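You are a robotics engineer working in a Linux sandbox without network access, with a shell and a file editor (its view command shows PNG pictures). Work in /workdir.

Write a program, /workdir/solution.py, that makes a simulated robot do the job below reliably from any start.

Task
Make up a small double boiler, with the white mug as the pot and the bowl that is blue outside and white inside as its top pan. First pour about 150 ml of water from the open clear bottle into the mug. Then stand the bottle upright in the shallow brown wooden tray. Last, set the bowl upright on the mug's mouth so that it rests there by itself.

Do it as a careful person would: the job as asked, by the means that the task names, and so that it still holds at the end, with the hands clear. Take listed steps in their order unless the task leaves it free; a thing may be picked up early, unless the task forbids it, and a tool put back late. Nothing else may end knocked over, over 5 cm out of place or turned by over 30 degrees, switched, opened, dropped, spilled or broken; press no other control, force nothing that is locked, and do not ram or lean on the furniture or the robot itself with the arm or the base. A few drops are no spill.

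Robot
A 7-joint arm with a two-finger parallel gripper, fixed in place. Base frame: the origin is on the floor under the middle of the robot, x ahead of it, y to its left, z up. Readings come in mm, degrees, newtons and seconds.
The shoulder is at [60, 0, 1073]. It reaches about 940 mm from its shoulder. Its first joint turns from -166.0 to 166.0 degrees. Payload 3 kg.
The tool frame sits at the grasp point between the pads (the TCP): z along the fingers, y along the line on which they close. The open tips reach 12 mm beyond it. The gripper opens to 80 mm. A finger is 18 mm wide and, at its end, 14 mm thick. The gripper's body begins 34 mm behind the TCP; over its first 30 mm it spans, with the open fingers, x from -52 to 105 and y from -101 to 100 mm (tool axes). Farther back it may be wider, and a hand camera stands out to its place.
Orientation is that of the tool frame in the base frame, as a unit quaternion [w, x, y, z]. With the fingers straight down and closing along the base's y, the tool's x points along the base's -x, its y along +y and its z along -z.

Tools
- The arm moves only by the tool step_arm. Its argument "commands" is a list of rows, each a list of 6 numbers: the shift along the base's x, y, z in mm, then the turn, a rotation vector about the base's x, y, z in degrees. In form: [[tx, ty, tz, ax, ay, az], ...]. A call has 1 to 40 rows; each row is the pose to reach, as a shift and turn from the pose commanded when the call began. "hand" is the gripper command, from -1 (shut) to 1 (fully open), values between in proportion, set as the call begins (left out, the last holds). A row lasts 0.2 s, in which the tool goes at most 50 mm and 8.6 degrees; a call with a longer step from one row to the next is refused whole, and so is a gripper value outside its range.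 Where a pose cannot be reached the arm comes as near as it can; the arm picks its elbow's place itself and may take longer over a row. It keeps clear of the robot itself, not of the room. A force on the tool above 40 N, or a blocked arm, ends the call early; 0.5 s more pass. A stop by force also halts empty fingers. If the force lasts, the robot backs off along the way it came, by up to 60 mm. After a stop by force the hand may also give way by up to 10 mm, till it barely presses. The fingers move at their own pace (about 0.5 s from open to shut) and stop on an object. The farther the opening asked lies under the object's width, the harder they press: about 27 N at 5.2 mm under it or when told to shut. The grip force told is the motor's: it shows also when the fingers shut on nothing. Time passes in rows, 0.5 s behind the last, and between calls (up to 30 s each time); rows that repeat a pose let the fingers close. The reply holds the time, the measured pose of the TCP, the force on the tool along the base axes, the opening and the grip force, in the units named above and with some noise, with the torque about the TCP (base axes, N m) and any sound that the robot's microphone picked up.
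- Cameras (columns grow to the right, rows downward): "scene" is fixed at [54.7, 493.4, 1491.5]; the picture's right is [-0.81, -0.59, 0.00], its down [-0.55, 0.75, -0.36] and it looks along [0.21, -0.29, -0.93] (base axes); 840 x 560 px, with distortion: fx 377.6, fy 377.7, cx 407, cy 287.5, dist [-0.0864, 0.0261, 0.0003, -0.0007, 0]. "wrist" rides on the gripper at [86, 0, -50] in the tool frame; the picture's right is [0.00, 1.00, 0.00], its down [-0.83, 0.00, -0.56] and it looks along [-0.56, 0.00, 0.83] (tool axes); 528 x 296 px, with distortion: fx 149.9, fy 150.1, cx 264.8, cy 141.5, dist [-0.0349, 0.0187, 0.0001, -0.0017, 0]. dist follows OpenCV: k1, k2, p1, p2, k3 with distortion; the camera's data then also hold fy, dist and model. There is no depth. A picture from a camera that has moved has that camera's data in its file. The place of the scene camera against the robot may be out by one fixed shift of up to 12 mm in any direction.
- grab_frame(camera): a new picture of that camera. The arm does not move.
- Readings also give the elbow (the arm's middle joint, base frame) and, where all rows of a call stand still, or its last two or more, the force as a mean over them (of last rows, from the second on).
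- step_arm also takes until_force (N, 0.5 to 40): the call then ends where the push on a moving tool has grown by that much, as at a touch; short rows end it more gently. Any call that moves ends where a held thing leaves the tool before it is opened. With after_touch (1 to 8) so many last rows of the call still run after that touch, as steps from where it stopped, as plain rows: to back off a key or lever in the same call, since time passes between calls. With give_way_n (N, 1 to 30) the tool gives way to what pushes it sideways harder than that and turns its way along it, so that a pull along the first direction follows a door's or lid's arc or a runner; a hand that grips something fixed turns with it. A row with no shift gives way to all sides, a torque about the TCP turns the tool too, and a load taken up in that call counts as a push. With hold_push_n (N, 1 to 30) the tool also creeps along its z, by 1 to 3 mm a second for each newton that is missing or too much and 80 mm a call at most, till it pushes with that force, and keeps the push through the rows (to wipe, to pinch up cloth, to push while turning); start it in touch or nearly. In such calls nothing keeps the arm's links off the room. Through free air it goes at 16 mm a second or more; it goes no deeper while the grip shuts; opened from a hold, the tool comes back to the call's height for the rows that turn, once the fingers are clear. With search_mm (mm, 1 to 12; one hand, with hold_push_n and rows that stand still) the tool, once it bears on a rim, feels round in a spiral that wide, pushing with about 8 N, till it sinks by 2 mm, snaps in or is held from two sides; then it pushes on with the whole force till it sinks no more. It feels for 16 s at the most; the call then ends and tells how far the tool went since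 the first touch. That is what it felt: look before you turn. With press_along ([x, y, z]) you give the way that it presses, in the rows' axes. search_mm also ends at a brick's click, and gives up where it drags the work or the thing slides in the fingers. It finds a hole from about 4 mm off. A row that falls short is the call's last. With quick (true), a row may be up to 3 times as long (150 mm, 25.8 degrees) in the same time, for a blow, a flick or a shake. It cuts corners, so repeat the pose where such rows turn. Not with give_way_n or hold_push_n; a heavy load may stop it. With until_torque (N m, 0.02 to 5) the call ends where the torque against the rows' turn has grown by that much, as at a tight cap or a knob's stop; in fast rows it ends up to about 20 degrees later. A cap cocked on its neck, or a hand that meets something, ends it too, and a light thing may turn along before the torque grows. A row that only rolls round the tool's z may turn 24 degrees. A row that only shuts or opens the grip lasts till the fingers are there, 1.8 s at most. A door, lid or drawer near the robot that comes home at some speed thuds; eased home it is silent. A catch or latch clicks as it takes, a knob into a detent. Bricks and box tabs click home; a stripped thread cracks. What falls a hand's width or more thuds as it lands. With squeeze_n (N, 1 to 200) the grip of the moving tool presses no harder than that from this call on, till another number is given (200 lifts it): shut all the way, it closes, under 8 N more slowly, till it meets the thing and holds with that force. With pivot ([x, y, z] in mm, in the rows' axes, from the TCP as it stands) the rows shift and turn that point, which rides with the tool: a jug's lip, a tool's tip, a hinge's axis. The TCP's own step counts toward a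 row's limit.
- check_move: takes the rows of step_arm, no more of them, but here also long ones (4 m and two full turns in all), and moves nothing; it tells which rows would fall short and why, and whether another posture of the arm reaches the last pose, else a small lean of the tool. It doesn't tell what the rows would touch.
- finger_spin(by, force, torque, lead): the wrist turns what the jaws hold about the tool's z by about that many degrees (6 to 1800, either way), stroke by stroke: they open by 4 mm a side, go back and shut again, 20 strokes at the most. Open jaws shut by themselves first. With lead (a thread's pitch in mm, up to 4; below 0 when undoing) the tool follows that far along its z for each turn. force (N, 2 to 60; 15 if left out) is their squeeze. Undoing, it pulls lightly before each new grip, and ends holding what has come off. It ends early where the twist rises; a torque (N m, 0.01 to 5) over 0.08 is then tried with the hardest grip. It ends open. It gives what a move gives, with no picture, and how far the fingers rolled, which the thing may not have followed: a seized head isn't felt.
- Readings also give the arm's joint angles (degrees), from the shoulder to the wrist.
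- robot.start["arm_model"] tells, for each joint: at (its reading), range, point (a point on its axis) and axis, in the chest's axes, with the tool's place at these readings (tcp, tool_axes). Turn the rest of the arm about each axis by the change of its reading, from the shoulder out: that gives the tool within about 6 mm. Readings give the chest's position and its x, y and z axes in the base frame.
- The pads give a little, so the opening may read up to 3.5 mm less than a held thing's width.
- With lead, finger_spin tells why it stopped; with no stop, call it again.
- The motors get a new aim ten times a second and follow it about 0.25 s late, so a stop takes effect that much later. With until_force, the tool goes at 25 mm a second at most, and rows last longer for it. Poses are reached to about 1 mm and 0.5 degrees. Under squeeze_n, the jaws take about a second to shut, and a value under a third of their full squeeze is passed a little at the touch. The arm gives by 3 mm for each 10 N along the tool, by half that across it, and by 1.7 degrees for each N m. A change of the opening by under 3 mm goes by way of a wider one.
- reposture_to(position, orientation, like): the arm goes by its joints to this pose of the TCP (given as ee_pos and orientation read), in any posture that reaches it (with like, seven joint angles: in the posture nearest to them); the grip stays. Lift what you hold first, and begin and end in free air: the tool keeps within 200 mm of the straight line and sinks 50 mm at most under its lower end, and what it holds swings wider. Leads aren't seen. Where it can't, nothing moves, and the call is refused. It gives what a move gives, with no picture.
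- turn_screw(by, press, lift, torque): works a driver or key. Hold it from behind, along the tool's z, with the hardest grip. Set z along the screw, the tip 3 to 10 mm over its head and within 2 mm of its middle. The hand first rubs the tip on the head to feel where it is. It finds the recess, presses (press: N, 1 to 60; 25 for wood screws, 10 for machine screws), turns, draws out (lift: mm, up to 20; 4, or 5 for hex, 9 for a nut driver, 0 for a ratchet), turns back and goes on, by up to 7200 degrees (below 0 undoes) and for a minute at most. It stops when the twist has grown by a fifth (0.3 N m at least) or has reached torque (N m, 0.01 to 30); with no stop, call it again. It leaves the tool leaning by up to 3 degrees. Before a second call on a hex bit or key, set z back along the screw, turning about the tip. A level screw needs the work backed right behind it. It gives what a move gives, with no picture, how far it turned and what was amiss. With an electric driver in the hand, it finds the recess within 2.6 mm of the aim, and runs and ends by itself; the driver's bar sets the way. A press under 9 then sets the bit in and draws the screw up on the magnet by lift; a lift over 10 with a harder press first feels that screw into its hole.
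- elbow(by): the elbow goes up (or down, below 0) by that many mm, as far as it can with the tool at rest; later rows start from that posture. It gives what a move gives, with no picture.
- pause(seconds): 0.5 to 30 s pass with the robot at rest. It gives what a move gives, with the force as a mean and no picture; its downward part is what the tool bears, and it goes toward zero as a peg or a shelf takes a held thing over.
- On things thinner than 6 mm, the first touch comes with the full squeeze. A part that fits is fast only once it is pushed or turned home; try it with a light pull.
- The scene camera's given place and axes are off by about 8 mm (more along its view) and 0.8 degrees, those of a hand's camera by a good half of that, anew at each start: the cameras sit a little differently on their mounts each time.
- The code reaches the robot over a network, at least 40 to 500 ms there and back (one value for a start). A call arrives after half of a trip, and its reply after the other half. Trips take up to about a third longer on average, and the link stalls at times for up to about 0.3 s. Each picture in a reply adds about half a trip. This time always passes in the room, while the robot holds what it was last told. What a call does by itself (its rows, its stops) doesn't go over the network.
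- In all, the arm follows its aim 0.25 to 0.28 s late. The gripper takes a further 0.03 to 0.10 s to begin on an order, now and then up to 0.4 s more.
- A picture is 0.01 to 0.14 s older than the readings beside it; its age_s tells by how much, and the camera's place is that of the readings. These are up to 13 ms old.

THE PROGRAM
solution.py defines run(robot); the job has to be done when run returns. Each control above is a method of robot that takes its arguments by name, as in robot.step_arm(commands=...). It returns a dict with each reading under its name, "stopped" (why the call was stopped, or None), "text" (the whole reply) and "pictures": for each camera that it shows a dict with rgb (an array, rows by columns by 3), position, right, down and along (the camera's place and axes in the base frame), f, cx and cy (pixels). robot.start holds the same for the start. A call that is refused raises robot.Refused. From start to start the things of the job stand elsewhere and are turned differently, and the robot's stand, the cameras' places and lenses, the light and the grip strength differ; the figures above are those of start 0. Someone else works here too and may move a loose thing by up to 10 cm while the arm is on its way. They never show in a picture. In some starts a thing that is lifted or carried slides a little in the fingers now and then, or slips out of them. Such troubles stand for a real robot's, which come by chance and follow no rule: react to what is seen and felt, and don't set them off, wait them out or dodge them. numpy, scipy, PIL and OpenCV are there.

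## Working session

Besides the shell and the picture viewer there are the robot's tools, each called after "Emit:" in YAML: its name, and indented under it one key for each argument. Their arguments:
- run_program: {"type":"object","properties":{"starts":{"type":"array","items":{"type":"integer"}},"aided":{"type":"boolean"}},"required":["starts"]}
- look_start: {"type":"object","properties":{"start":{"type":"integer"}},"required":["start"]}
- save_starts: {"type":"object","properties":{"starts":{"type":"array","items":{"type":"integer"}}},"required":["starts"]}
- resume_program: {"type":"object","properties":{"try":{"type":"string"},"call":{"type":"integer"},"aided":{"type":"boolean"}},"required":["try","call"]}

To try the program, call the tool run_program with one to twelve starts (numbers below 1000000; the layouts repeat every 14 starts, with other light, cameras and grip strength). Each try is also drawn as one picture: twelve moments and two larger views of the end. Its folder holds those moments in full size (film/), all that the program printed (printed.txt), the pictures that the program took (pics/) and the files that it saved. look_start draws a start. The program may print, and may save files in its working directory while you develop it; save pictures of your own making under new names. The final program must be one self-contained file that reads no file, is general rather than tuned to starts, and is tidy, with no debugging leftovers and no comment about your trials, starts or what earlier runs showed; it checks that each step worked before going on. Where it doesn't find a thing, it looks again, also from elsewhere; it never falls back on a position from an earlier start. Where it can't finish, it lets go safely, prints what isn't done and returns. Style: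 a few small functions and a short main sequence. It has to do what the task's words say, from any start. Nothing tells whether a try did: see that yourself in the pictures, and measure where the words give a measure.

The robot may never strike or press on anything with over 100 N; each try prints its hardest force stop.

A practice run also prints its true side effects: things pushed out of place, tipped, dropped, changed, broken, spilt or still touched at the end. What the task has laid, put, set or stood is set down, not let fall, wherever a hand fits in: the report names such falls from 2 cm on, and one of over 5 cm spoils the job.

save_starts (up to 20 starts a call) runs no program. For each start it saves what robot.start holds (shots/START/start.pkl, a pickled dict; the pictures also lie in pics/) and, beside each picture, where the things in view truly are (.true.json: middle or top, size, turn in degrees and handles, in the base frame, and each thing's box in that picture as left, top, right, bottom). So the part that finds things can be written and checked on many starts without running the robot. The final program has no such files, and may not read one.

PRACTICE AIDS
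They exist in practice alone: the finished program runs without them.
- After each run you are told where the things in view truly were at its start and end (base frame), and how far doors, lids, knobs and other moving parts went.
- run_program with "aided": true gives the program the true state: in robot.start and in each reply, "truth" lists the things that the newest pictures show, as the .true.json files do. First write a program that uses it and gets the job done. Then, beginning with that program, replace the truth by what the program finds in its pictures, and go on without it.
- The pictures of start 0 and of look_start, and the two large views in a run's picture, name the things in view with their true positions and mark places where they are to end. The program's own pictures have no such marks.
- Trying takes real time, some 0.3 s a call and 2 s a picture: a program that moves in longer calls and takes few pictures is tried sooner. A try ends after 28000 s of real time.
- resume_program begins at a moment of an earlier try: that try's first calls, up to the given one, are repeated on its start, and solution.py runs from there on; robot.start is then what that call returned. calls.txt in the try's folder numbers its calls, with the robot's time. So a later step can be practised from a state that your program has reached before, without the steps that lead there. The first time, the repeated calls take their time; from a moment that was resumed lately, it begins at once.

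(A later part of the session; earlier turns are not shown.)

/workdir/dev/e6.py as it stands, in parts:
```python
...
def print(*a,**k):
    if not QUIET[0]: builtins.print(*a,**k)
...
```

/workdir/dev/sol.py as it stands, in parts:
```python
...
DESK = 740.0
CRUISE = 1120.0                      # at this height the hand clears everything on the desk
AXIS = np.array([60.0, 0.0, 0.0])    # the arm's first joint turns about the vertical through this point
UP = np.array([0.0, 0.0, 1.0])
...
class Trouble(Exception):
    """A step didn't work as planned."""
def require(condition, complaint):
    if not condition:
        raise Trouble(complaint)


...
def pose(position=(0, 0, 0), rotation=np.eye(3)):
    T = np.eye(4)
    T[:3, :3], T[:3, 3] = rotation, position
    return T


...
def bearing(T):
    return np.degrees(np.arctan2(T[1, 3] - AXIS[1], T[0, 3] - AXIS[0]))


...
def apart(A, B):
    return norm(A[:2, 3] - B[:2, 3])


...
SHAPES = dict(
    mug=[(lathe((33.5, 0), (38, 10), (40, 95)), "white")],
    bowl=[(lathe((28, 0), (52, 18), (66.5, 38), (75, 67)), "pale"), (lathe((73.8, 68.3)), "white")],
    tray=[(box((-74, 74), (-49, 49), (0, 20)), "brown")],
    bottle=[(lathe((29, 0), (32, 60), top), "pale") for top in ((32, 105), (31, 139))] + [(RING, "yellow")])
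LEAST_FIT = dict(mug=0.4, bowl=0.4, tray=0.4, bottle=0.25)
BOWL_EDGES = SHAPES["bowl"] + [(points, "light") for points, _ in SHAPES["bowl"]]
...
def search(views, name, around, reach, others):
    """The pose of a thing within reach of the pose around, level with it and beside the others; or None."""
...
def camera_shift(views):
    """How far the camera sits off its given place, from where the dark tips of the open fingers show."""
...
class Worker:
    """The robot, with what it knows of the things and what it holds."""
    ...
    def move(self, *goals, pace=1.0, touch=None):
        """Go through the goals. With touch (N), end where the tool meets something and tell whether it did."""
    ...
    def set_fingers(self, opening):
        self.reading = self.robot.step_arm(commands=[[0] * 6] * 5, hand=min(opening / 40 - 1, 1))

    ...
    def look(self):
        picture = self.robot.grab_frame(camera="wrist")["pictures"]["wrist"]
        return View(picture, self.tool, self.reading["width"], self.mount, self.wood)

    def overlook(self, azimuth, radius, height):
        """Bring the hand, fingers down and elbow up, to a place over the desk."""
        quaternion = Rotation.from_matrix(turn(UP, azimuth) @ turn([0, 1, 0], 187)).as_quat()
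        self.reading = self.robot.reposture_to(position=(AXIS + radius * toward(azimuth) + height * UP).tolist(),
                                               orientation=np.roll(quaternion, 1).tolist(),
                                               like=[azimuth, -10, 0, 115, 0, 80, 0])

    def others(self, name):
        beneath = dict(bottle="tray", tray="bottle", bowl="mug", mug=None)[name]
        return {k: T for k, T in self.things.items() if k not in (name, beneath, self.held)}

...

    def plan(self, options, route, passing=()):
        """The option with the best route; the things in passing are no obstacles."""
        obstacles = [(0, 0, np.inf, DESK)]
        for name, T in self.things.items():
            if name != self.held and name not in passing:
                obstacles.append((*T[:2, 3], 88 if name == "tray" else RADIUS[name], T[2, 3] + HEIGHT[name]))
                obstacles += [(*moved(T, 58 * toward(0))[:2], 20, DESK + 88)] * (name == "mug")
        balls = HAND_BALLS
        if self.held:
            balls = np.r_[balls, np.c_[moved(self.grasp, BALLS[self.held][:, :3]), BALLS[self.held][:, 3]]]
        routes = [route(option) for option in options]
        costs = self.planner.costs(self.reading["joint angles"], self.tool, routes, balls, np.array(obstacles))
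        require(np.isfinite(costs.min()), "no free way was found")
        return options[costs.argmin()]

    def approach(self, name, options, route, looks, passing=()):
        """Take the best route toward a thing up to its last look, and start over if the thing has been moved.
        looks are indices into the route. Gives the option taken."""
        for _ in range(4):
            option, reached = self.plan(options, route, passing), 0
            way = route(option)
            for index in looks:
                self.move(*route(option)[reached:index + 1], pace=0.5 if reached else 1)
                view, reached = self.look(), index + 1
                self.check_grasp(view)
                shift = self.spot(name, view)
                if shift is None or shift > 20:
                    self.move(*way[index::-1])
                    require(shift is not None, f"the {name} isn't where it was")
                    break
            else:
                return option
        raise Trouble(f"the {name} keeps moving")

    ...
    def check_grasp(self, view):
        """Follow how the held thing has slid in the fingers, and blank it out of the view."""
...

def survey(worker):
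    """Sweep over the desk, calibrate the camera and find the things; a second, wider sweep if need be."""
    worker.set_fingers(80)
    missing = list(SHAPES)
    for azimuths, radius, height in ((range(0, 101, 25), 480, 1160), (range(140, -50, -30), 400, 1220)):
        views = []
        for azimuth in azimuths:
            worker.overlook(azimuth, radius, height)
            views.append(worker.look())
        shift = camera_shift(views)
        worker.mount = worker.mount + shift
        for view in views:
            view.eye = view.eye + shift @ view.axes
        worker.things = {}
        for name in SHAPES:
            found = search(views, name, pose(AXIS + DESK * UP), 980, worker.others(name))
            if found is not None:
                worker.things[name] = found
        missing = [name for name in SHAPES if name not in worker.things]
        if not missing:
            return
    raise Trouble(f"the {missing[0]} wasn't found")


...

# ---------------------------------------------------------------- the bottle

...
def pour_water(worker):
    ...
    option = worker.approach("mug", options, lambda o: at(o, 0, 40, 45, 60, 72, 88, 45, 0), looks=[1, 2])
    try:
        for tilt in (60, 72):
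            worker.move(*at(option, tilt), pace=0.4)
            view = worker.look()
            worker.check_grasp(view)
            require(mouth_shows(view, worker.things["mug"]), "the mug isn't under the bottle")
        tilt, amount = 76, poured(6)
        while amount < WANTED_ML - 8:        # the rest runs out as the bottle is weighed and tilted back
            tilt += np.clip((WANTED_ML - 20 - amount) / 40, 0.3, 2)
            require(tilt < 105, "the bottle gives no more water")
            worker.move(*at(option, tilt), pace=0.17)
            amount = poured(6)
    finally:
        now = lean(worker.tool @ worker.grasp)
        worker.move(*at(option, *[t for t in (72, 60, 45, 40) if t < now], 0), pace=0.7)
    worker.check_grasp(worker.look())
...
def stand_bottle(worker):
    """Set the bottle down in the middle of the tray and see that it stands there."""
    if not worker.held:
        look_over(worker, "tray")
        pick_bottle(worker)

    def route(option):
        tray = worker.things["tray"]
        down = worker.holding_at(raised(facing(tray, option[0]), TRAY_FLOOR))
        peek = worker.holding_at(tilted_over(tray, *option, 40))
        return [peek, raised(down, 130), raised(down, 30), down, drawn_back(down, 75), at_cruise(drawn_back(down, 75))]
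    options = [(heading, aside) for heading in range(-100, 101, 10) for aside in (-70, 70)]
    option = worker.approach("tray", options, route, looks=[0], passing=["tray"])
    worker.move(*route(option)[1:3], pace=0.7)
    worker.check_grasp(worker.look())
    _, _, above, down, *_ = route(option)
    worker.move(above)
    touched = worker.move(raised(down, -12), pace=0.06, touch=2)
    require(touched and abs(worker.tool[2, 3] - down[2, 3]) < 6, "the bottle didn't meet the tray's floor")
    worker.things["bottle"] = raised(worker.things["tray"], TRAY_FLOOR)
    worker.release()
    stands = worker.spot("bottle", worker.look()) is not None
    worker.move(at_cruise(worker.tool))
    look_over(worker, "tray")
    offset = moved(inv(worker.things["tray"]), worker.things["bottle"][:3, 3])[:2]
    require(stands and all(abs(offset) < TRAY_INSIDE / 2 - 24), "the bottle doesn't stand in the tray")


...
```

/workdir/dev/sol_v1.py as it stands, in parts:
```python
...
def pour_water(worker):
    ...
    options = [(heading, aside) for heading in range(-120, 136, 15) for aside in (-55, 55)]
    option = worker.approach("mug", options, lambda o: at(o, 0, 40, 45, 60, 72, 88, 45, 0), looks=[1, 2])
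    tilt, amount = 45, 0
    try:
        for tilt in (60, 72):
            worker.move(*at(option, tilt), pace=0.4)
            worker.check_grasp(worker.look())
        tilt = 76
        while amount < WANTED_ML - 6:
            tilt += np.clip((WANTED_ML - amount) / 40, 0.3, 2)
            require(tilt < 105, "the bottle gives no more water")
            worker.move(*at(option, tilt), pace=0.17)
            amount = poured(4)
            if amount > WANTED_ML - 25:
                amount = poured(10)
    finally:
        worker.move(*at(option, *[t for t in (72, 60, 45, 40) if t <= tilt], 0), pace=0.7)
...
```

View /tmp/a.png

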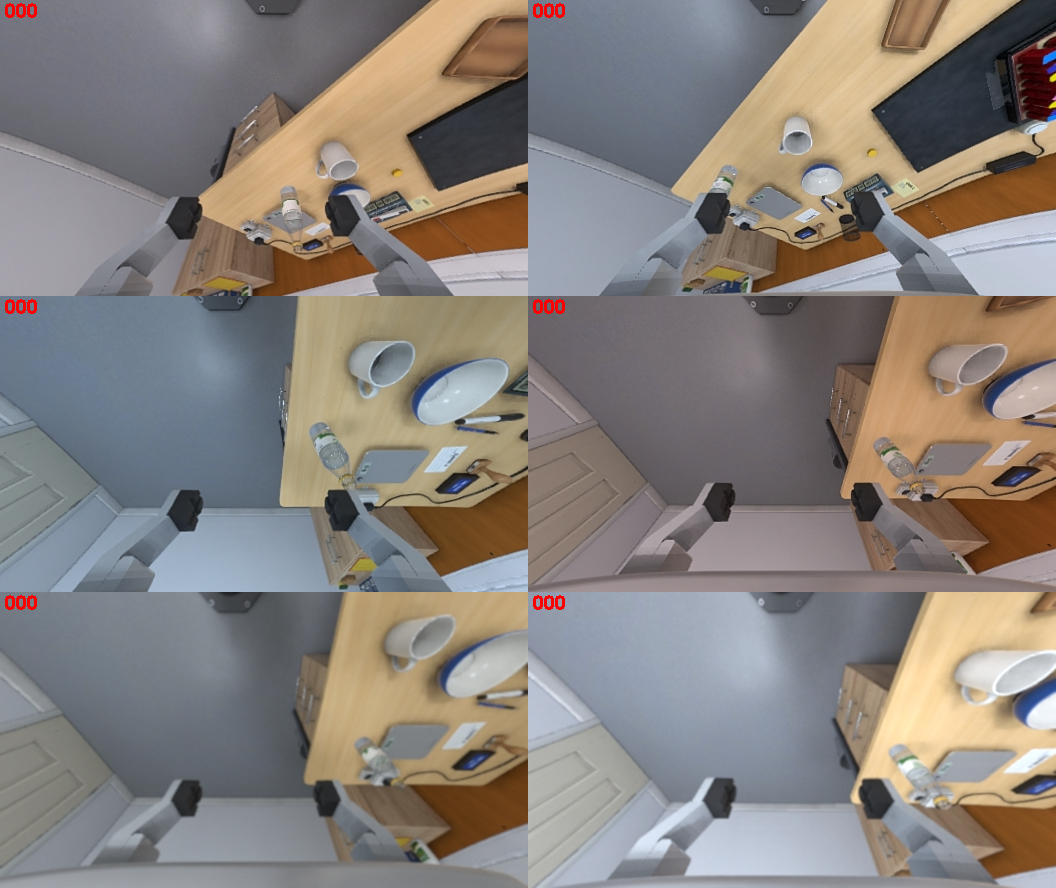

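```bash
cd /workdir/dev; python - <<'E'
s=open('sol.py').read()
def rep(a,b):
    global s
    assert s.count(a)==1,a
    s=s.replace(a,b)
a=s.index('def survey(worker):'); b=s.index('# ---------------------------------------------------------------- the bottle')
s=s[:a]+'''def survey(worker, missing=tuple(SHAPES)):
    """Sweep over the desk, calibrate the camera and find the things; sweep nearer and farther for those missed."""
    worker.set_fingers(80)
    for azimuths, radius in ((range(0, 101, 25), 480), (range(100, -21, -20), 400), (range(-20, 101, 20), 600)):
        views = [worker.overlook(azimuth, radius, CRUISE + 40) for azimuth in azimuths]
        shift = camera_shift(views)
        worker.mount = worker.mount + shift
        for view in views:
            view.eye = view.eye + shift @ view.axes
        missing = [name for name in missing if not worker.find(name, views, pose(AXIS + DESK * UP), 980)]
        if not missing:
            return
    raise Trouble(f"the {missing[0]} wasn't found")


def look_over(worker, name):
    """Look at a thing from above, and survey the desk again if it isn't there."""
    for _ in range(2):
        T = worker.things[name]
        view = worker.overlook(min(bearing(T), 100), np.clip(apart(T, pose(AXIS)) - 120, 400, 620), CRUISE + 20)
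        if worker.spot(name, view):
            return view
        survey(worker, [name])
    raise Trouble(f"the {name} wasn't found")


'''+s[b:]
rep('''        """Bring the hand, fingers down and elbow up, to a place over the desk."""''','''        """Bring the hand, fingers down and elbow up, to a place over the desk, and look."""''')
rep('''like=[azimuth, -10, 0, 115, 0, 80, 0])
''','''like=[azimuth, -10, 0, 115, 0, 80, 0])
        return self.look()
''')
a=s.index('    def others(self, name):'); b=s.index('    def plan(self')
s=s[:a]+'''    def find(self, name, views, around, reach):
        """Search the views for a thing and note its pose. Tells whether it showed."""
        partner = dict(bottle="tray", tray="bottle", bowl="mug", mug=None)[name]      # these two may share a place
        others = {other: T for other, T in self.things.items() if other not in (name, partner, self.held)}
        found = search(views, name, around, reach, others)
        if found is not None:
            self.things[name] = found
        return found is not None

    def spot(self, name, view):
        """Find a thing anew near where it was last seen."""
        return self.find(name, [view], self.things[name], 130)

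'''+s[b:]
rep('''                view, reached = self.look(), index + 1
                self.check_grasp(view)
                shift = self.spot(name, view)
                if shift is None or shift > 20:
                    self.move(*way[index::-1])
                    require(shift is not None, f"the {name} isn't where it was")
''','''                view, before, reached = self.look(), self.things[name], index + 1
                self.check_grasp(view)
                seen = self.spot(name, view)
                if not seen or apart(before, self.things[name]) > 20:
                    self.move(*way[index::-1])
                    require(seen, f"the {name} isn't where it was")
''')
rep('''stands = worker.spot("bottle", worker.look()) is not None''','''stands = worker.spot("bottle", worker.look())''')
rep('tray=0.4, bottle=0.25)','tray=0.4, bottle=0.23)')
rep('WANTED_ML - 8: ','WANTED_ML - 6: ')
open('sol.py','w').write(s)
E
grep -n "others\|spot(\|overlook(" sol.py; awk 'length>120' sol.py | wc -l; sed -n 1,200p mock.py | grep -n "View\|search\|start\b\|overlook\|look" | head -20
```

```text
238:def search(views, name, around, reach, others):
239:    """The pose of a thing within reach of the pose around, level with it and beside the others; or None."""
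243:    for other, T in others.items():
409:    def overlook(self, azimuth, radius, height):
420:        others = {other: T for other, T in self.things.items() if other not in (name, partner, self.held)}
421:        found = search(views, name, around, reach, others)
426:    def spot(self, name, view):
455:                seen = self.spot(name, view)
512:        views = [worker.overlook(azimuth, radius, CRUISE + 40) for azimuth in azimuths]
527:        view = worker.overlook(min(bearing(T), 100), np.clip(apart(T, pose(AXIS)) - 120, 400, 620), CRUISE + 20)
528:        if worker.spot(name, view):
646:    stands = worker.spot("bottle", worker.look())
0
15:        s.start=pickle.load(open(f'../shots/{i}/start.pkl','rb')); s.P=Planner(s.start); s.q=np.array([s.start['joint angles']],float); s.width=80; s.t=0; s.minz=1e9; s.poured=0
43:Worker.look=lambda s: V(s.tool)
```

```bash
cd /workdir/dev; timeout 500 python mock.py 2>&1 | tail -3; cat > e8.py <<'E'

_find=Worker.find; _n=[0]
def _f(self,*a):
    r=_find(self,*a); _n[0]+=1
    return r and _n[0]>8
Worker.find=_f
E
cat sol.py wrap.py e8.py > ../solution.py; python -c "
for s in (909,2096,2127,2039,2085,2139,2007,2060,2087,2031,2115,2125,2052,2046): print(s,s%14,end=' | ')"
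```

```text
    given = view.project(tips)
            ^^^^^^^^^^^^
AttributeError: 'V' object has no attribute 'project'
909 13 | 2096 10 | 2127 13 | 2039 9 | 2085 13 | 2139 11 | 2007 5 | 2060 2 | 2087 1 | 2031 1 | 2115 1 | 2125 11 | 2052 8 | 2046 2 | 
```

Emit:
run_program:
  starts: [909,2096,2127,2039,2085,2139,2007,2060,2087,2031,2052,2046]
  aided: true

```text
start 909: the program ran to its end; ended at 402 s after 124 calls; force stops 0; side effects: none; picture: runs/028_start909/film.png
truly, at the start (base frame, mm): water bottle middle [679.0, 452.0, 846.0], turned -79.0 degrees; mug middle [418.0, 530.0, 787.0], turned 0.0 degrees; piece tray top [224.0, 602.0, 745.0], turned -174.0 degrees; bowl middle [470.0, 730.0, 774.0], turned 0.0 degrees
truly, at the end (base frame, mm): water bottle middle [222.0, 604.0, 851.0], turned -95.0 degrees; mug middle [418.0, 530.0, 787.0], turned 0.0 degrees; piece tray top [224.0, 602.0, 745.0], turned -174.0 degrees; bowl middle [400.0, 530.0, 867.0], turned -2.0 degrees
truly, parts that move: work light switch turns from -10 (shut) to 10 (open) degrees: 10 at the start, 10 to 10 on the way, 10 at the end; top desk pedestal drawer slides from 0 (shut) to 455 (open) mm: 0 at the start, 0 to 0 on the way, 0 at the end; kitchen scale tare button slides from 0 (shut) to 2 (open) mm: -0 at the start, -0 to -0 on the way, -0 at the end; clock start key slides from 0 (shut) to 2 (open) mm: -0 at the start, -0 to -0 on the way, -0 at the end; clock minutes key slides from 0 (shut) to 2 (open) mm: -0 at the start, -0 to -0 on the way, -0 at the end; clock clear key slides from 0 (shut) to 2 (open) mm: -0 at the start, -0 to -0 on the way, -0 at the end; clock rocker turns from -6 (shut) to 6 (open) degrees: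 6 at the start, 6 to 6 on the way, 6 at the end; clock battery lid turns from 0 (shut) to 110 (open) degrees: -0 at the start, -0 to -0 on the way, -0 at the end
 [468.0, 730.0, 913.0] 0
  [38] in hand [ -2.4 -61.   34.8] lean 0.7 width 11.3 err [-2.4 -1.   0.3] true 0
  plan cost 18 of 12
  option 240 t 347.1
      [39] bowl fit 0.45 foot [400.4 530.  894.7] lean 0.1 true [402.0, 531.0, 929.0] 0
  [39] in hand [ -2.2 -61.4  34.6] lean 0.1 width 11.3 err [-1.6 -1.1 -0.3] true 0
  [39] mug [400.  527.7 740. ] yaw 0 fit 0.52 err [-0.2 -2.3]
      [40] bowl fit 0.46 foot [399.8 527.4 866. ] lean 0.3 true [402.0, 528.0, 900.0] 1
  [40] in hand [ -2.8 -61.3  34.6] lean 0.3 width 11.3 err [-2.2 -0.4 -0. ] true 1
  [40] mug [399.8 528.4 740. ] yaw 0 fit 0.44 err [-0.4 -1.6]
  touch at 9.9 over goal
      [41] bowl fit 0.48 foot [403.1 529.  833.4] lean 9.5 true [398.0, 530.0, 866.0] 9
      [42] bowl fit 0.47 foot [398.4 528.3 833.6] lean 0.4 true [400.0, 530.0, 867.0] 1
The double boiler is made up.
FINAL {'bottle': ([222.0, 604.0, 851.0], 0), 'mug': ([418.0, 530.0, 787.0], 0), 'tray': ([224.0, 602.0, 751.0], 0), 'bowl': ([400.0, 530.0, 867.0], 1)}

start 2096: the program ran to its end; ended at 416 s after 138 calls; force stops 0; side effects: none; picture: runs/028_start2096/film.png
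truly, at the start (base frame, mm): water bottle middle [602.0, 410.0, 846.0], turned -111.0 degrees; mug middle [418.0, 480.0, 787.0], turned 0.0 degrees; piece tray top [52.0, 406.0, 745.0], turned 96.0 degrees; bowl middle [470.0, 680.0, 774.0], turned 0.0 degrees
truly, at the end (base frame, mm): water bottle middle [57.0, 406.0, 851.0], turned 126.0 degrees; bowl middle [401.0, 480.0, 867.0], turned -28.0 degrees; lid middle [280.0, 750.0, 746.0], turned 0.0 degrees
truly, parts that move: work light switch turns from -10 (shut) to 10 (open) degrees: 10 at the start, 10 to 10 on the way, 10 at the end; kitchen scale tare button slides from 0 (shut) to 2 (open) mm: -0 at the start, -0 to -0 on the way, -0 at the end; top desk pedestal drawer slides from 0 (shut) to 455 (open) mm: 0 at the start, 0 to 0 on the way, 0 at the end; clock rocker turns from -6 (shut) to 6 (open) degrees: 6 at the start, 6 to 6 on the way, 6 at the end; clock battery lid turns from 0 (shut) to 110 (open) degrees: -0 at the start, -0 to -0 on the way, -0 at the end; clock minutes key slides from 0 (shut) to 2 (open) mm: -0 at the start, -0 to -0 on the way, -0 at the end; clock clear key slides from 0 (shut) to 2 (open) mm: -0 at the start, -0 to -0 on the way, -0 at the end; clock start key slides from 0 (shut) to 2 (open) mm: -0 at the start, -0 to -0 on the way, -0 at the end
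an 0.8 true [473.0, 682.0, 914.0] 0
  [43] in hand [ -2.2 -62.1  35.6] lean 0.8 width 11.4 err [1.1 1.2 0.9] true 0
  plan cost 13 of 23
  option 90 t 362.8
      [44] bowl fit 0.34 foot [400.6 480.  893.9] lean 1.5 true [400.0, 479.0, 927.0] 2
  [44] in hand [ -2.9 -61.5  36.1] lean 1.5 width 10.7 err [1.1 1.8 0.9] true 2
  [44] mug [400.8 480.7 740. ] yaw 60 fit 0.62 err [0.6 0.7]
      [45] bowl fit 0.34 foot [401.4 480.6 866. ] lean 0.3 true [400.0, 479.0, 899.0] 1
  [45] in hand [ -2.9 -61.5  36.2] lean 0.3 width 10.7 err [1.4 1.8 1. ] true 1
  [45] mug [399.7 480.6 740. ] yaw 60 fit 0.59 err [-0.5  0.6]
  touch at 10.3 over goal
      [46] bowl fit 0.47 foot [398.6 478.7 833.7] lean 8.8 true [401.0, 482.0, 867.0] 9
      [47] bowl fit 0.45 foot [401.6 481.  833.6] lean 0.6 true [401.0, 480.0, 867.0] 0
The double boiler is made up.
FINAL {'bottle': ([57.0, 406.0, 851.0], 0), 'mug': ([419.0, 480.0, 787.0], 0), 'tray': ([52.0, 406.0, 751.0], 0), 'bowl': ([401.0, 480.0, 867.0], 0)}

start 2127: the program ran to its end; ended at 396 s after 128 calls; force stops 0; side effects: none; picture: runs/028_start2127/film.png
truly, at the start (base frame, mm): water bottle middle [679.0, 452.0, 846.0], turned -79.0 degrees; mug middle [418.0, 530.0, 787.0], turned 0.0 degrees; piece tray top [224.0, 602.0, 745.0], turned -174.0 degrees; bowl middle [470.0, 730.0, 774.0], turned 0.0 degrees
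truly, at the end (base frame, mm): water bottle middle [224.0, 605.0, 851.0], turned -91.0 degrees; mug middle [418.0, 530.0, 787.0], turned 0.0 degrees; piece tray top [224.0, 602.0, 745.0], turned -174.0 degrees; bowl middle [400.0, 530.0, 867.0], turned -4.0 degrees
truly, parts that move: work light switch turns from -10 (shut) to 10 (open) degrees: 10 at the start, 10 to 10 on the way, 10 at the end; top desk pedestal drawer slides from 0 (shut) to 455 (open) mm: 0 at the start, 0 to 0 on the way, 0 at the end; kitchen scale tare button slides from 0 (shut) to 2 (open) mm: -0 at the start, -0 to -0 on the way, -0 at the end; clock start key slides from 0 (shut) to 2 (open) mm: -0 at the start, -0 to -0 on the way, -0 at the end; clock minutes key slides from 0 (shut) to 2 (open) mm: -0 at the start, -0 to -0 on the way, -0 at the end; clock clear key slides from 0 (shut) to 2 (open) mm: -0 at the start, -0 to -0 on the way, -0 at the end; clock rocker turns from -6 (shut) to 6 (open) degrees: 6 at the start, 6 to 6 on the way, 6 at the end; clock battery lid turns from 0 (shut) to 110 (open) degrees: -0 at the start, -0 to -0 on the way, -0 at the end
[469.0, 730.0, 913.0] 0
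  [38] in hand [ -1.2 -60.2  35.3] lean 0.4 width 12.0 err [-0.5 -1.   0. ] true 0
  plan cost 18 of 13
  option 240 t 345.3
      [39] bowl fit 0.46 foot [400.  531.5 895.9] lean 0.1 true [401.0, 533.0, 929.0] 1
  [39] in hand [ -1.5 -60.2  35.4] lean 0.1 width 12.0 err [-1.1 -1.6  0.9] true 1
  [39] mug [400.2 528.1 740. ] yaw 0 fit 0.53 err [ 0.  -1.9]
      [40] bowl fit 0.48 foot [399.8 528.9 865.4] lean 0.5 true [400.0, 530.0, 899.0] 1
  [40] in hand [ -1.  -60.3  35.6] lean 0.5 width 12.0 err [-0.4 -1.3  0.4] true 1
  [40] mug [399.5 528.7 740. ] yaw 0 fit 0.43 err [-0.7 -1.3]
  touch at 10.3 over goal
      [41] bowl fit 0.49 foot [401.9 529.7 832.5] lean 7.6 true [398.0, 530.0, 867.0] 7
      [42] bowl fit 0.49 foot [399.3 528.2 833.9] lean 0.8 true [400.0, 530.0, 867.0] 1
The double boiler is made up.
FINAL {'bottle': ([224.0, 605.0, 851.0], 0), 'mug': ([418.0, 530.0, 787.0], 0), 'tray': ([224.0, 602.0, 751.0], 0), 'bowl': ([400.0, 530.0, 867.0], 1)}

start 2039: the program ran to its end; ended at 379 s after 130 calls; force stops 0; side effects: none; picture: runs/028_start2039/film.png
truly, at the start (base frame, mm): water bottle middle [712.0, 611.0, 846.0], turned 153.0 degrees; mug middle [368.0, 580.0, 787.0], turned 0.0 degrees; piece tray top [155.0, 478.0, 745.0], turned 54.0 degrees; bowl middle [420.0, 780.0, 774.0], turned 0.0 degrees
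truly, at the end (base frame, mm): water bottle middle [152.0, 477.0, 851.0], turned -137.0 degrees; mug middle [367.0, 580.0, 787.0], turned -1.0 degrees; piece tray top [155.0, 478.0, 745.0], turned 54.0 degrees; bowl middle [349.0, 581.0, 867.0], turned 31.0 degrees
truly, parts that move: kitchen scale tare button slides from 0 (shut) to 2 (open) mm: -0 at the start, -0 to -0 on the way, -0 at the end; work light switch turns from -10 (shut) to 10 (open) degrees: 10 at the start, 10 to 10 on the way, 10 at the end; clock rocker turns from -6 (shut) to 6 (open) degrees: 6 at the start, 6 to 6 on the way, 6 at the end; clock battery lid turns from 0 (shut) to 110 (open) degrees: -0 at the start, -0 to -0 on the way, -0 at the end; clock clear key slides from 0 (shut) to 2 (open) mm: -0 at the start, -0 to -0 on the way, -0 at the end; clock minutes key slides from 0 (shut) to 2 (open) mm: -0 at the start, -0 to -0 on the way, -0 at the end; clock start key slides from 0 (shut) to 2 (open) mm: -0 at the start, -0 to -0 on the way, -0 at the end
[420.0, 782.0, 913.0] 1
  [38] in hand [ -1.3 -61.4  33.6] lean 1.4 width 10.0 err [-1.3 -1.1  1.6] true 1
  plan cost 15 of 15
  option 255 t 334.7
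      [39] bowl fit 0.38 foot [351.8 585.1 893.4] lean 0.6 true [353.0, 584.0, 927.0] 1
  [39] in hand [ -0.3 -63.2  35.2] lean 0.6 width 10.0 err [-1.5  0.9  0.4] true 1
  [39] mug [348.5 579.4 740. ] yaw 0 fit 0.52 err [-1.7 -0.6]
      [40] bowl fit 0.38 foot [347.7 578.2 867.6] lean 0.5 true [351.0, 577.0, 901.0] 0
  [40] in hand [ -1.1 -64.   35.8] lean 0.5 width 10.0 err [-3.   1.3  0.6] true 0
  [40] mug [349.4 578.9 740. ] yaw 0 fit 0.47 err [-0.8 -1.1]
  touch at 10.3 over goal
      [41] bowl fit 0.49 foot [350.1 577.9 833.2] lean 8.2 true [349.0, 581.0, 866.0] 9
      [42] bowl fit 0.48 foot [348.  580.1 834.1] lean 0.9 true [349.0, 581.0, 867.0] 1
The double boiler is made up.
FINAL {'bottle': ([152.0, 477.0, 851.0], 0), 'mug': ([367.0, 580.0, 787.0], 0), 'tray': ([155.0, 478.0, 751.0], 0), 'bowl': ([349.0, 581.0, 867.0], 1)}

start 2085: the program ran to its end; ended at 440 s after 151 calls; force stops 0; side effects: none; picture: runs/028_start2085/film.png
truly, at the start (base frame, mm): water bottle middle [679.0, 452.0, 846.0], turned -79.0 degrees; mug middle [418.0, 530.0, 787.0], turned 0.0 degrees; piece tray top [224.0, 602.0, 745.0], turned -174.0 degrees; bowl middle [470.0, 730.0, 774.0], turned 0.0 degrees
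truly, at the end (base frame, mm): water bottle middle [222.0, 606.0, 851.0], turned -90.0 degrees; mug middle [418.0, 530.0, 787.0], turned 0.0 degrees; bowl middle [399.0, 531.0, 867.0], turned -18.0 degrees
truly, parts that move: kitchen scale tare button slides from 0 (shut) to 2 (open) mm: -0 at the start, -0 to -0 on the way, -0 at the end; work light switch turns from -10 (shut) to 10 (open) degrees: 10 at the start, 10 to 10 on the way, 10 at the end; top desk pedestal drawer slides from 0 (shut) to 455 (open) mm: 0 at the start, 0 to 0 on the way, 0 at the end; clock start key slides from 0 (shut) to 2 (open) mm: -0 at the start, -0 to -0 on the way, -0 at the end; clock minutes key slides from 0 (shut) to 2 (open) mm: -0 at the start, -0 to -0 on the way, -0 at the end; clock clear key slides from 0 (shut) to 2 (open) mm: -0 at the start, -0 to -0 on the way, -0 at the end; clock rocker turns from -6 (shut) to 6 (open) degrees: 6 at the start, 6 to 6 on the way, 6 at the end; clock battery lid turns from 0 (shut) to 110 (open) degrees: -0 at the start, -0 to -0 on the way, -0 at the end
[-0.6 -1.1]
  weigh 2 3.08 
      [45] bowl fit 0.46 foot [467.  727.5 881.1] lean 1.8 true [469.0, 727.0, 915.0] 1
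  [45] in hand [ -3.8 -61.7  35. ] lean 1.8 width 9.9 err [-1.8 -0.5  0.1] true 1
  plan cost 16 of 13
  option 255 t 411.3
      [46] bowl fit 0.39 foot [397.8 528.1 896. ] lean 0.5 true [400.0, 528.0, 930.0] 0
  [46] in hand [ -4.3 -62.1  35.8] lean 0.5 width 9.9 err [-2.1 -0.2  0. ] true 0
  [46] mug [401.1 528.4 740. ] yaw 0 fit 0.52 err [ 0.9 -1.6]
      [47] bowl fit 0.39 foot [400.4 529.8 864.2] lean 0.2 true [402.0, 530.0, 899.0] 1
  [47] in hand [ -3.3 -62.2  35.9] lean 0.2 width 9.9 err [-1.7 -0.3 -0.8] true 1
  [47] mug [401.3 528.4 740. ] yaw 0 fit 0.45 err [ 1.1 -1.6]
  touch at 9.6 over goal
      [48] bowl fit 0.43 foot [401.4 529.9 833. ] lean 3.1 true [399.0, 531.0, 867.0] 3
The double boiler is made up.
FINAL {'bottle': ([222.0, 606.0, 851.0], 0), 'mug': ([418.0, 530.0, 787.0], 0), 'tray': ([224.0, 602.0, 751.0], 0), 'bowl': ([399.0, 531.0, 867.0], 3)}

start 2139: the program ran to its end; ended at 356 s after 118 calls; force stops 0; side effects: none; picture: runs/028_start2139/film.png
truly, at the start (base frame, mm): water bottle middle [861.0, 37.0, 846.0], turned 41.0 degrees; mug middle [670.0, 150.0, 787.0], turned -45.0 degrees; piece tray top [385.0, 456.0, 745.0], turned -96.0 degrees; bowl middle [849.0, 255.0, 774.0], turned -45.0 degrees
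truly, at the end (base frame, mm): water bottle middle [388.0, 452.0, 851.0], turned 133.0 degrees; mug middle [670.0, 150.0, 787.0], turned -45.0 degrees; piece tray top [385.0, 456.0, 745.0], turned -95.0 degrees; bowl middle [657.0, 164.0, 867.0], turned -77.0 degrees; lid middle [764.0, 438.0, 746.0], turned -45.0 degrees
truly, parts that move: work light switch turns from -10 (shut) to 10 (open) degrees: 10 at the start, 10 to 10 on the way, 10 at the end; kitchen scale tare button slides from 0 (shut) to 2 (open) mm: -0 at the start, -0 to -0 on the way, -0 at the end; clock start key slides from 0 (shut) to 2 (open) mm: -0 at the start, -0 to -0 on the way, -0 at the end; clock rocker turns from -6 (shut) to 6 (open) degrees: 6 at the start, 6 to 6 on the way, 6 at the end; clock battery lid turns from 0 (shut) to 110 (open) degrees: -0 at the start, -0 to -0 on the way, -0 at the end; clock minutes key slides from 0 (shut) to 2 (open) mm: -0 at the start, -0 to -0 on the way, -0 at the end; clock clear key slides from 0 (shut) to 2 (open) mm: -0 at the start, -0 to -0 on the way, -0 at the end
rr [ 1.5 -0.7]
  weigh 2 3.27 
      [38] bowl fit 0.38 foot [850.1 254.1 880.1] lean 0.3 true [850.0, 254.0, 913.0] 1
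  [38] in hand [  0.7 -60.3  33.9] lean 0.3 width 11.6 err [0.2 0.3 1.1] true 1
  plan cost 14 of 20
  option 90 t 325.4
      [39] bowl fit 0.34 foot [662.7 157.4 897.2] lean 0.3 true [661.0, 156.0, 930.0] 1
  [39] in hand [ -0.8 -60.3  33.8] lean 0.3 width 11.5 err [1.6 1.3 1.2] true 1
  [39] mug [659.9 160.7 740. ] yaw -80 fit 0.62 err [ 2.5 -1.9]
      [40] bowl fit 0.35 foot [661.6 160.8 864.5] lean 0.3 true [660.0, 160.0, 898.0] 1
  [40] in hand [ -1.  -60.6  34. ] lean 0.3 width 11.5 err [1.5 0.6 0.5] true 1
  [40] mug [659.3 161.4 740. ] yaw 20 fit 0.57 err [ 1.9 -1.2]
  touch at 11.2 over goal
      [41] bowl fit 0.46 foot [659.4 161.5 835.9] lean 4.3 true [657.0, 164.0, 867.0] 4
The double boiler is made up.
FINAL {'bottle': ([388.0, 452.0, 851.0], 0), 'mug': ([670.0, 150.0, 787.0], 0), 'tray': ([385.0, 456.0, 751.0], 0), 'bowl': ([657.0, 164.0, 867.0], 4)}

start 2007: the program ran to its end; ended at 424 s after 130 calls; force stops 0; side effects: none; picture: runs/028_start2007/film.png
truly, at the start (base frame, mm): water bottle middle [491.0, 603.0, 846.0], turned 32.0 degrees; mug middle [368.0, 580.0, 787.0], turned 0.0 degrees; piece tray top [144.0, 559.0, 745.0], turned -8.0 degrees; bowl middle [420.0, 780.0, 774.0], turned 0.0 degrees
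truly, at the end (base frame, mm): water bottle middle [143.0, 561.0, 851.0], turned 27.0 degrees; mug middle [367.0, 580.0, 787.0], turned 0.0 degrees; piece tray top [144.0, 559.0, 745.0], turned -8.0 degrees; bowl middle [349.0, 580.0, 867.0], turned 24.0 degrees
truly, parts that move: kitchen scale tare button slides from 0 (shut) to 2 (open) mm: -0 at the start, -0 to -0 on the way, -0 at the end; work light switch turns from -10 (shut) to 10 (open) degrees: 10 at the start, 10 to 10 on the way, 10 at the end; clock clear key slides from 0 (shut) to 2 (open) mm: -0 at the start, -0 to -0 on the way, -0 at the end; clock minutes key slides from 0 (shut) to 2 (open) mm: -0 at the start, -0 to -0 on the way, -0 at the end; clock start key slides from 0 (shut) to 2 (open) mm: -0 at the start, -0 to -0 on the way, -0 at the end; clock rocker turns from -6 (shut) to 6 (open) degrees: 6 at the start, 6 to 6 on the way, 6 at the end; clock battery lid turns from 0 (shut) to 110 (open) degrees: -0 at the start, -0 to -0 on the way, -0 at the end
0.7 true [419.0, 781.0, 915.0] 0
  [38] in hand [ -0.7 -61.   35.5] lean 0.7 width 10.1 err [0.7 0.3 0.1] true 0
  plan cost 15 of 13
  option 255 t 367.9
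      [39] bowl fit 0.37 foot [350.6 576.1 894.3] lean 0.3 true [351.0, 575.0, 928.0] 1
  [39] in hand [ -0.8 -61.   35.6] lean 0.3 width 10.1 err [-0.3  1.2  0.3] true 1
  [39] mug [351.5 582.2 740. ] yaw 0 fit 0.54 err [1.3 2.2]
      [40] bowl fit 0.37 foot [349.6 581.2 864.5] lean 0.2 true [351.0, 579.0, 899.0] 0
  [40] in hand [ -0.7 -62.8  36.4] lean 0.2 width 10.1 err [-1.4  2.  -0.5] true 0
  [40] mug [351. 582. 740.] yaw 0 fit 0.48 err [0.8 2. ]
  touch at 9.9 over goal
      [41] bowl fit 0.47 foot [354.2 583.3 833.1] lean 10.7 true [348.0, 580.0, 867.0] 10
      [42] bowl fit 0.47 foot [349.8 581.8 834. ] lean 0.9 true [349.0, 580.0, 867.0] 1
The double boiler is made up.
FINAL {'bottle': ([143.0, 561.0, 851.0], 0), 'mug': ([367.0, 580.0, 787.0], 0), 'tray': ([144.0, 559.0, 751.0], 0), 'bowl': ([349.0, 580.0, 867.0], 1)}

start 2060: the program ran to its end; ended at 396 s after 126 calls; force stops 0; side effects: none; picture: runs/028_start2060/film.png
truly, at the start (base frame, mm): water bottle middle [706.0, 93.0, 846.0], turned -95.0 degrees; mug middle [423.0, 327.0, 787.0], turned -45.0 degrees; piece tray top [317.0, 491.0, 745.0], turned -7.0 degrees; bowl middle [601.0, 431.0, 774.0], turned -45.0 degrees
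truly, at the end (base frame, mm): water bottle middle [325.0, 487.0, 851.0], turned 127.0 degrees; mug middle [422.0, 327.0, 787.0], turned -46.0 degrees; bowl middle [409.0, 340.0, 867.0], turned -11.0 degrees
truly, parts that move: kitchen scale tare button slides from 0 (shut) to 2 (open) mm: -0 at the start, -0 to -0 on the way, -0 at the end; work light switch turns from -10 (shut) to 10 (open) degrees: 10 at the start, 10 to 10 on the way, 10 at the end; clock start key slides from 0 (shut) to 2 (open) mm: -0 at the start, -0 to -0 on the way, -0 at the end; clock minutes key slides from 0 (shut) to 2 (open) mm: -0 at the start, -0 to -0 on the way, -0 at the end; clock rocker turns from -6 (shut) to 6 (open) degrees: 6 at the start, 6 to 6 on the way, 6 at the end; clock clear key slides from 0 (shut) to 2 (open) mm: -0 at the start, -0 to -0 on the way, -0 at the end; clock battery lid turns from 0 (shut) to 110 (open) degrees: -0 at the start, -0 to -0 on the way, -0 at the end
 0.3 true [600.0, 433.0, 912.0] 0
  [38] in hand [-1.2 60.6 34.6] lean 0.3 width 11.7 err [1.8 0.6 0.3] true 0
  plan cost 12 of 16
  option 285 t 341.8
      [39] bowl fit 0.38 foot [415.5 341.6 895.4] lean 0.3 true [415.0, 340.0, 930.0] 0
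  [39] in hand [-1.5 60.4 35.1] lean 0.3 width 11.7 err [ 0.7  1.4 -0.6] true 0
  [39] mug [411.7 339.1 740. ] yaw -50 fit 0.55 err [ 1.3 -0.5]
      [40] bowl fit 0.39 foot [412.4 338.4 866.3] lean 0.2 true [411.0, 338.0, 900.0] 0
  [40] in hand [-1.1 60.3 34.9] lean 0.2 width 11.7 err [1.3 0.5 0.3] true 0
  [40] mug [412.3 338.1 740. ] yaw -50 fit 0.49 err [ 1.9 -1.5]
  touch at 10.2 over goal
      [41] bowl fit 0.51 foot [410.8 337.4 833.4] lean 9.8 true [411.0, 342.0, 867.0] 10
      [42] bowl fit 0.50 foot [410.9 341.2 833. ] lean 1.5 true [409.0, 340.0, 867.0] 2
The double boiler is made up.
FINAL {'bottle': ([325.0, 487.0, 851.0], 0), 'mug': ([422.0, 327.0, 787.0], 0), 'tray': ([317.0, 491.0, 751.0], 0), 'bowl': ([409.0, 340.0, 867.0], 2)}

start 2087: the program ran to its end; ended at 434 s after 146 calls; force stops 0; side effects: none; picture: runs/028_start2087/film.png
truly, at the start (base frame, mm): water bottle middle [780.0, -167.0, 846.0], turned -175.0 degrees; mug middle [600.0, 80.0, 787.0], turned -45.0 degrees; piece tray top [295.0, 349.0, 745.0], turned 177.0 degrees; bowl middle [778.0, 184.0, 774.0], turned -45.0 degrees; piece tray middle [295.0, 349.0, 751.0], turned 177.0 degrees
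truly, at the end (base frame, mm): water bottle middle [295.0, 351.0, 851.0], turned -75.0 degrees; mug middle [599.0, 79.0, 787.0], turned -44.0 degrees; piece tray top [295.0, 349.0, 745.0], turned 177.0 degrees; bowl middle [586.0, 92.0, 867.0], turned -85.0 degrees; lid middle [693.0, 368.0, 746.0], turned -45.0 degrees
truly, parts that move: kitchen scale tare button slides from 0 (shut) to 2 (open) mm: -0 at the start, -0 to -0 on the way, -0 at the end; work light switch turns from -10 (shut) to 10 (open) degrees: 10 at the start, 10 to 10 on the way, 10 at the end; top desk pedestal drawer slides from 0 (shut) to 455 (open) mm: 0 at the start, 0 to 0 on the way, 0 at the end; clock rocker turns from -6 (shut) to 6 (open) degrees: 6 at the start, 6 to 6 on the way, 6 at the end; clock battery lid turns from 0 (shut) to 110 (open) degrees: -0 at the start, -0 to -0 on the way, -0 at the end; clock start key slides from 0 (shut) to 2 (open) mm: -0 at the start, -0 to -0 on the way, -0 at the end; clock clear key slides from 0 (shut) to 2 (open) mm: -0 at the start, -0 to -0 on the way, -0 at the end; clock minutes key slides from 0 (shut) to 2 (open) mm: -0 at the start, -0 to -0 on the way, -0 at the end
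.30 foot [586.4  92.  895.4] lean 0.7 true [584.0, 92.0, 929.0] 0
  [39] in hand [ -1.2 -61.   36.5] lean 0.7 width 11.7 err [ 2.  -0.2  0.4] true 0
  [39] mug [587.5  92.  740. ] yaw -0 fit 0.63 err [ 0.1 -0.5]
      [40] bowl fit 0.30 foot [588.2  90.4 863.5] lean 0.3 true [586.0, 90.0, 898.0] 1
  [40] in hand [ -0.8 -60.7  36.5] lean 0.3 width 11.7 err [ 2.3  0.3 -0.5] true 1
  [40] mug [587.1  92.9 740. ] yaw -0 fit 0.58 err [-0.3  0.3]
  touch at 10.4 over goal
      [41] bowl fit 0.45 foot [585.1  93.7 833.3] lean 8.4 true [589.0, 91.0, 867.0] 8
      [42] bowl fit 0.44 foot [586.3  92.6 834.1] lean 5.6 true [588.0, 93.0, 867.0] 5
      [43] bowl fit 0.44 foot [585.1  90.7 833.3] lean 9.2 true [589.0, 93.0, 867.0] 9
      [44] bowl fit 0.43 foot [587.3  92.5 833.8] lean 0.9 true [586.0, 92.0, 867.0] 0
The double boiler is made up.
FINAL {'bottle': ([295.0, 351.0, 851.0], 0), 'mug': ([599.0, 79.0, 787.0], 0), 'tray': ([295.0, 349.0, 751.0], 0), 'bowl': ([586.0, 92.0, 867.0], 0)}

start 2031: the program ran to its end; ended at 438 s after 160 calls; force stops 0; side effects: none; picture: runs/028_start2031/film.png
truly, at the start (base frame, mm): water bottle middle [780.0, -168.0, 846.0], turned -175.0 degrees; mug middle [600.0, 79.0, 787.0], turned -45.0 degrees; piece tray top [295.0, 349.0, 745.0], turned 177.0 degrees; bowl middle [778.0, 184.0, 774.0], turned -45.0 degrees
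truly, at the end (base frame, mm): water bottle middle [295.0, 348.0, 851.0], turned -75.0 degrees; mug middle [599.0, 78.0, 787.0], turned -44.0 degrees; bowl middle [587.0, 90.0, 867.0], turned -85.0 degrees; lid middle [693.0, 368.0, 746.0], turned -45.0 degrees
truly, parts that move: kitchen scale tare button slides from 0 (shut) to 2 (open) mm: -0 at the start, -0 to -0 on the way, -0 at the end; work light switch turns from -10 (shut) to 10 (open) degrees: 10 at the start, 10 to 10 on the way, 10 at the end; top desk pedestal drawer slides from 0 (shut) to 455 (open) mm: 0 at the start, 0 to 0 on the way, 0 at the end; clock minutes key slides from 0 (shut) to 2 (open) mm: -0 at the start, -0 to -0 on the way, -0 at the end; clock start key slides from 0 (shut) to 2 (open) mm: -0 at the start, -0 to -0 on the way, -0 at the end; clock clear key slides from 0 (shut) to 2 (open) mm: -0 at the start, -0 to -0 on the way, -0 at the end; clock rocker turns from -6 (shut) to 6 (open) degrees: 6 at the start, 6 to 6 on the way, 6 at the end; clock battery lid turns from 0 (shut) to 110 (open) degrees: -0 at the start, -0 to -0 on the way, -0 at the end
-61.   35.6] lean 0.3 width 11.4 err [ 1.8 -0.   0.2] true 1
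  [44] mug [587.7  90.9 740. ] yaw -100 fit 0.64 err [ 0.2 -0.7]
      [45] bowl fit 0.31 foot [588.   89.8 865.7] lean 0.2 true [586.0, 90.0, 899.0] 0
  [45] in hand [ -0.6 -61.   35.9] lean 0.2 width 11.4 err [ 2.  -0.1  0.7] true 0
  [45] mug [587.1  91.7 740. ] yaw 0 fit 0.59 err [-0.3  0.1]
  touch at 9.9 over goal
      [46] bowl fit 0.44 foot [584.9  92.4 833.8] lean 9.2 true [589.0, 91.0, 866.0] 9
      [47] bowl fit 0.43 foot [586.4  90.8 834.8] lean 6.1 true [589.0, 92.0, 867.0] 6
      [48] bowl fit 0.44 foot [585.4  88.1 833.7] lean 9.3 true [588.0, 93.0, 867.0] 9
      [49] bowl fit 0.43 foot [585.3  87.6 833.8] lean 10.0 true [588.0, 92.0, 866.0] 9
      [50] bowl fit 0.42 foot [587.6  90.1 834.6] lean 0.5 true [587.0, 90.0, 867.0] 0
The double boiler is made up.
FINAL {'bottle': ([295.0, 348.0, 851.0], 0), 'mug': ([599.0, 78.0, 787.0], 0), 'tray': ([295.0, 349.0, 751.0], 0), 'bowl': ([587.0, 90.0, 867.0], 0)}

start 2052: the program ran to its end; ended at 420 s after 142 calls; force stops 0; side effects: none; picture: runs/028_start2052/film.png
truly, at the start (base frame, mm): water bottle middle [300.0, 404.0, 846.0], turned -163.0 degrees; mug middle [318.0, 530.0, 787.0], turned 0.0 degrees; piece tray top [159.0, 454.0, 745.0], turned -100.0 degrees; bowl middle [370.0, 730.0, 774.0], turned 0.0 degrees; piece tray middle [159.0, 454.0, 751.0], turned -100.0 degrees
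truly, at the end (base frame, mm): water bottle middle [161.0, 452.0, 851.0], turned 22.0 degrees; bowl middle [300.0, 529.0, 867.0], turned -64.0 degrees; piece tray middle [159.0, 454.0, 751.0], turned -100.0 degrees; lid middle [180.0, 800.0, 746.0], turned 0.0 degrees
truly, parts that move: clock start key slides from 0 (shut) to 2 (open) mm: -0 at the start, -0 to -0 on the way, -0 at the end; clock minutes key slides from 0 (shut) to 2 (open) mm: -0 at the start, -0 to -0 on the way, -0 at the end; clock clear key slides from 0 (shut) to 2 (open) mm: -0 at the start, -0 to -0 on the way, -0 at the end; clock rocker turns from -6 (shut) to 6 (open) degrees: 6 at the start, 6 to 6 on the way, 6 at the end; clock battery lid turns from 0 (shut) to 110 (open) degrees: -0 at the start, -0 to -0 on the way, -0 at the end
 [372.0, 728.0, 917.0] 1
  [43] in hand [  2.  -61.3  35.1] lean 2.2 width 10.2 err [-0.2 -0.  -0.4] true 1
  plan cost 16 of 18
  option 60 t 370.4
      [44] bowl fit 0.31 foot [305.7 531.2 893.4] lean 0.7 true [304.0, 530.0, 928.0] 1
  [44] in hand [  0.4 -62.   35.9] lean 0.7 width 10.2 err [ 1.6  0.8 -0.6] true 1
  [44] mug [302.  529.9 740. ] yaw -60 fit 0.60 err [ 1.8 -0.1]
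      [45] bowl fit 0.31 foot [300.7 529.5 865.2] lean 0.1 true [299.0, 529.0, 900.0] 1
  [45] in hand [  0.5 -61.9  35.6] lean 0.1 width 10.2 err [ 1.7  0.6 -0.8] true 1
  [45] mug [301.2 530.1 740. ] yaw 40 fit 0.55 err [1.  0.1]
  touch at 8.6 over goal
      [46] bowl fit 0.43 foot [300.8 529.3 833.9] lean 4.8 true [301.0, 531.0, 867.0] 5
      [47] bowl fit 0.41 foot [301.7 530.6 834.1] lean 0.8 true [300.0, 529.0, 867.0] 2
The double boiler is made up.
FINAL {'bottle': ([161.0, 452.0, 851.0], 0), 'mug': ([318.0, 530.0, 787.0], 0), 'tray': ([159.0, 454.0, 751.0], 0), 'bowl': ([300.0, 529.0, 867.0], 2)}

start 2046: the program ran to its end; ended at 403 s after 132 calls; force stops 0; side effects: none; picture: runs/028_start2046/film.png
truly, at the start (base frame, mm): water bottle middle [706.0, 93.0, 846.0], turned -95.0 degrees; mug middle [423.0, 327.0, 787.0], turned -45.0 degrees; piece tray top [317.0, 491.0, 745.0], turned -7.0 degrees; bowl middle [601.0, 431.0, 774.0], turned -45.0 degrees
truly, at the end (base frame, mm): water bottle middle [322.0, 490.0, 851.0], turned 139.0 degrees; mug middle [423.0, 327.0, 787.0], turned -45.0 degrees; bowl middle [410.0, 340.0, 867.0], turned -9.0 degrees
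truly, parts that move: kitchen scale tare button slides from 0 (shut) to 2 (open) mm: -0 at the start, -0 to -0 on the way, -0 at the end; work light switch turns from -10 (shut) to 10 (open) degrees: 10 at the start, 10 to 10 on the way, 10 at the end; clock start key slides from 0 (shut) to 2 (open) mm: -0 at the start, -0 to -0 on the way, -0 at the end; clock minutes key slides from 0 (shut) to 2 (open) mm: -0 at the start, -0 to -0 on the way, -0 at the end; clock rocker turns from -6 (shut) to 6 (open) degrees: 6 at the start, 6 to 6 on the way, 6 at the end; clock battery lid turns from 0 (shut) to 110 (open) degrees: -0 at the start, -0 to -0 on the way, -0 at the end; clock clear key slides from 0 (shut) to 2 (open) mm: -0 at the start, -0 to -0 on the way, -0 at the end
ue [602.0, 432.0, 915.0] 1
  [38] in hand [-0.9 61.1 35.7] lean 0.2 width 11.4 err [ 1.3  0.4 -0.7] true 1
  plan cost 12 of 16
  option 285 t 352.6
      [39] bowl fit 0.38 foot [412.8 335.1 895.3] lean 0.5 true [412.0, 334.0, 930.0] 1
  [39] in hand [-1.2 61.  35.9] lean 0.5 width 11.4 err [ 0.5  1.1 -0.7] true 1
  [39] mug [411.2 336.8 740. ] yaw -50 fit 0.54 err [ 0.8 -2.8]
      [40] bowl fit 0.38 foot [411.2 337.1 865.2] lean 0.2 true [410.0, 335.0, 900.0] 1
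  [40] in hand [-1.3 60.9 36.1] lean 0.2 width 11.4 err [ 1.2  2.2 -0.8] true 1
  [40] mug [411.7 336.6 740. ] yaw -50 fit 0.47 err [ 1.3 -3. ]
  touch at 10.2 over goal
      [41] bowl fit 0.49 foot [410.8 334.8 832.5] lean 11.2 true [411.0, 342.0, 867.0] 10
      [42] bowl fit 0.49 foot [411.6 338.8 833.2] lean 1.2 true [410.0, 340.0, 867.0] 1
The double boiler is made up.
FINAL {'bottle': ([322.0, 490.0, 851.0], 0), 'mug': ([423.0, 327.0, 787.0], 0), 'tray': ([317.0, 491.0, 751.0], 0), 'bowl': ([410.0, 340.0, 867.0], 1)}
```

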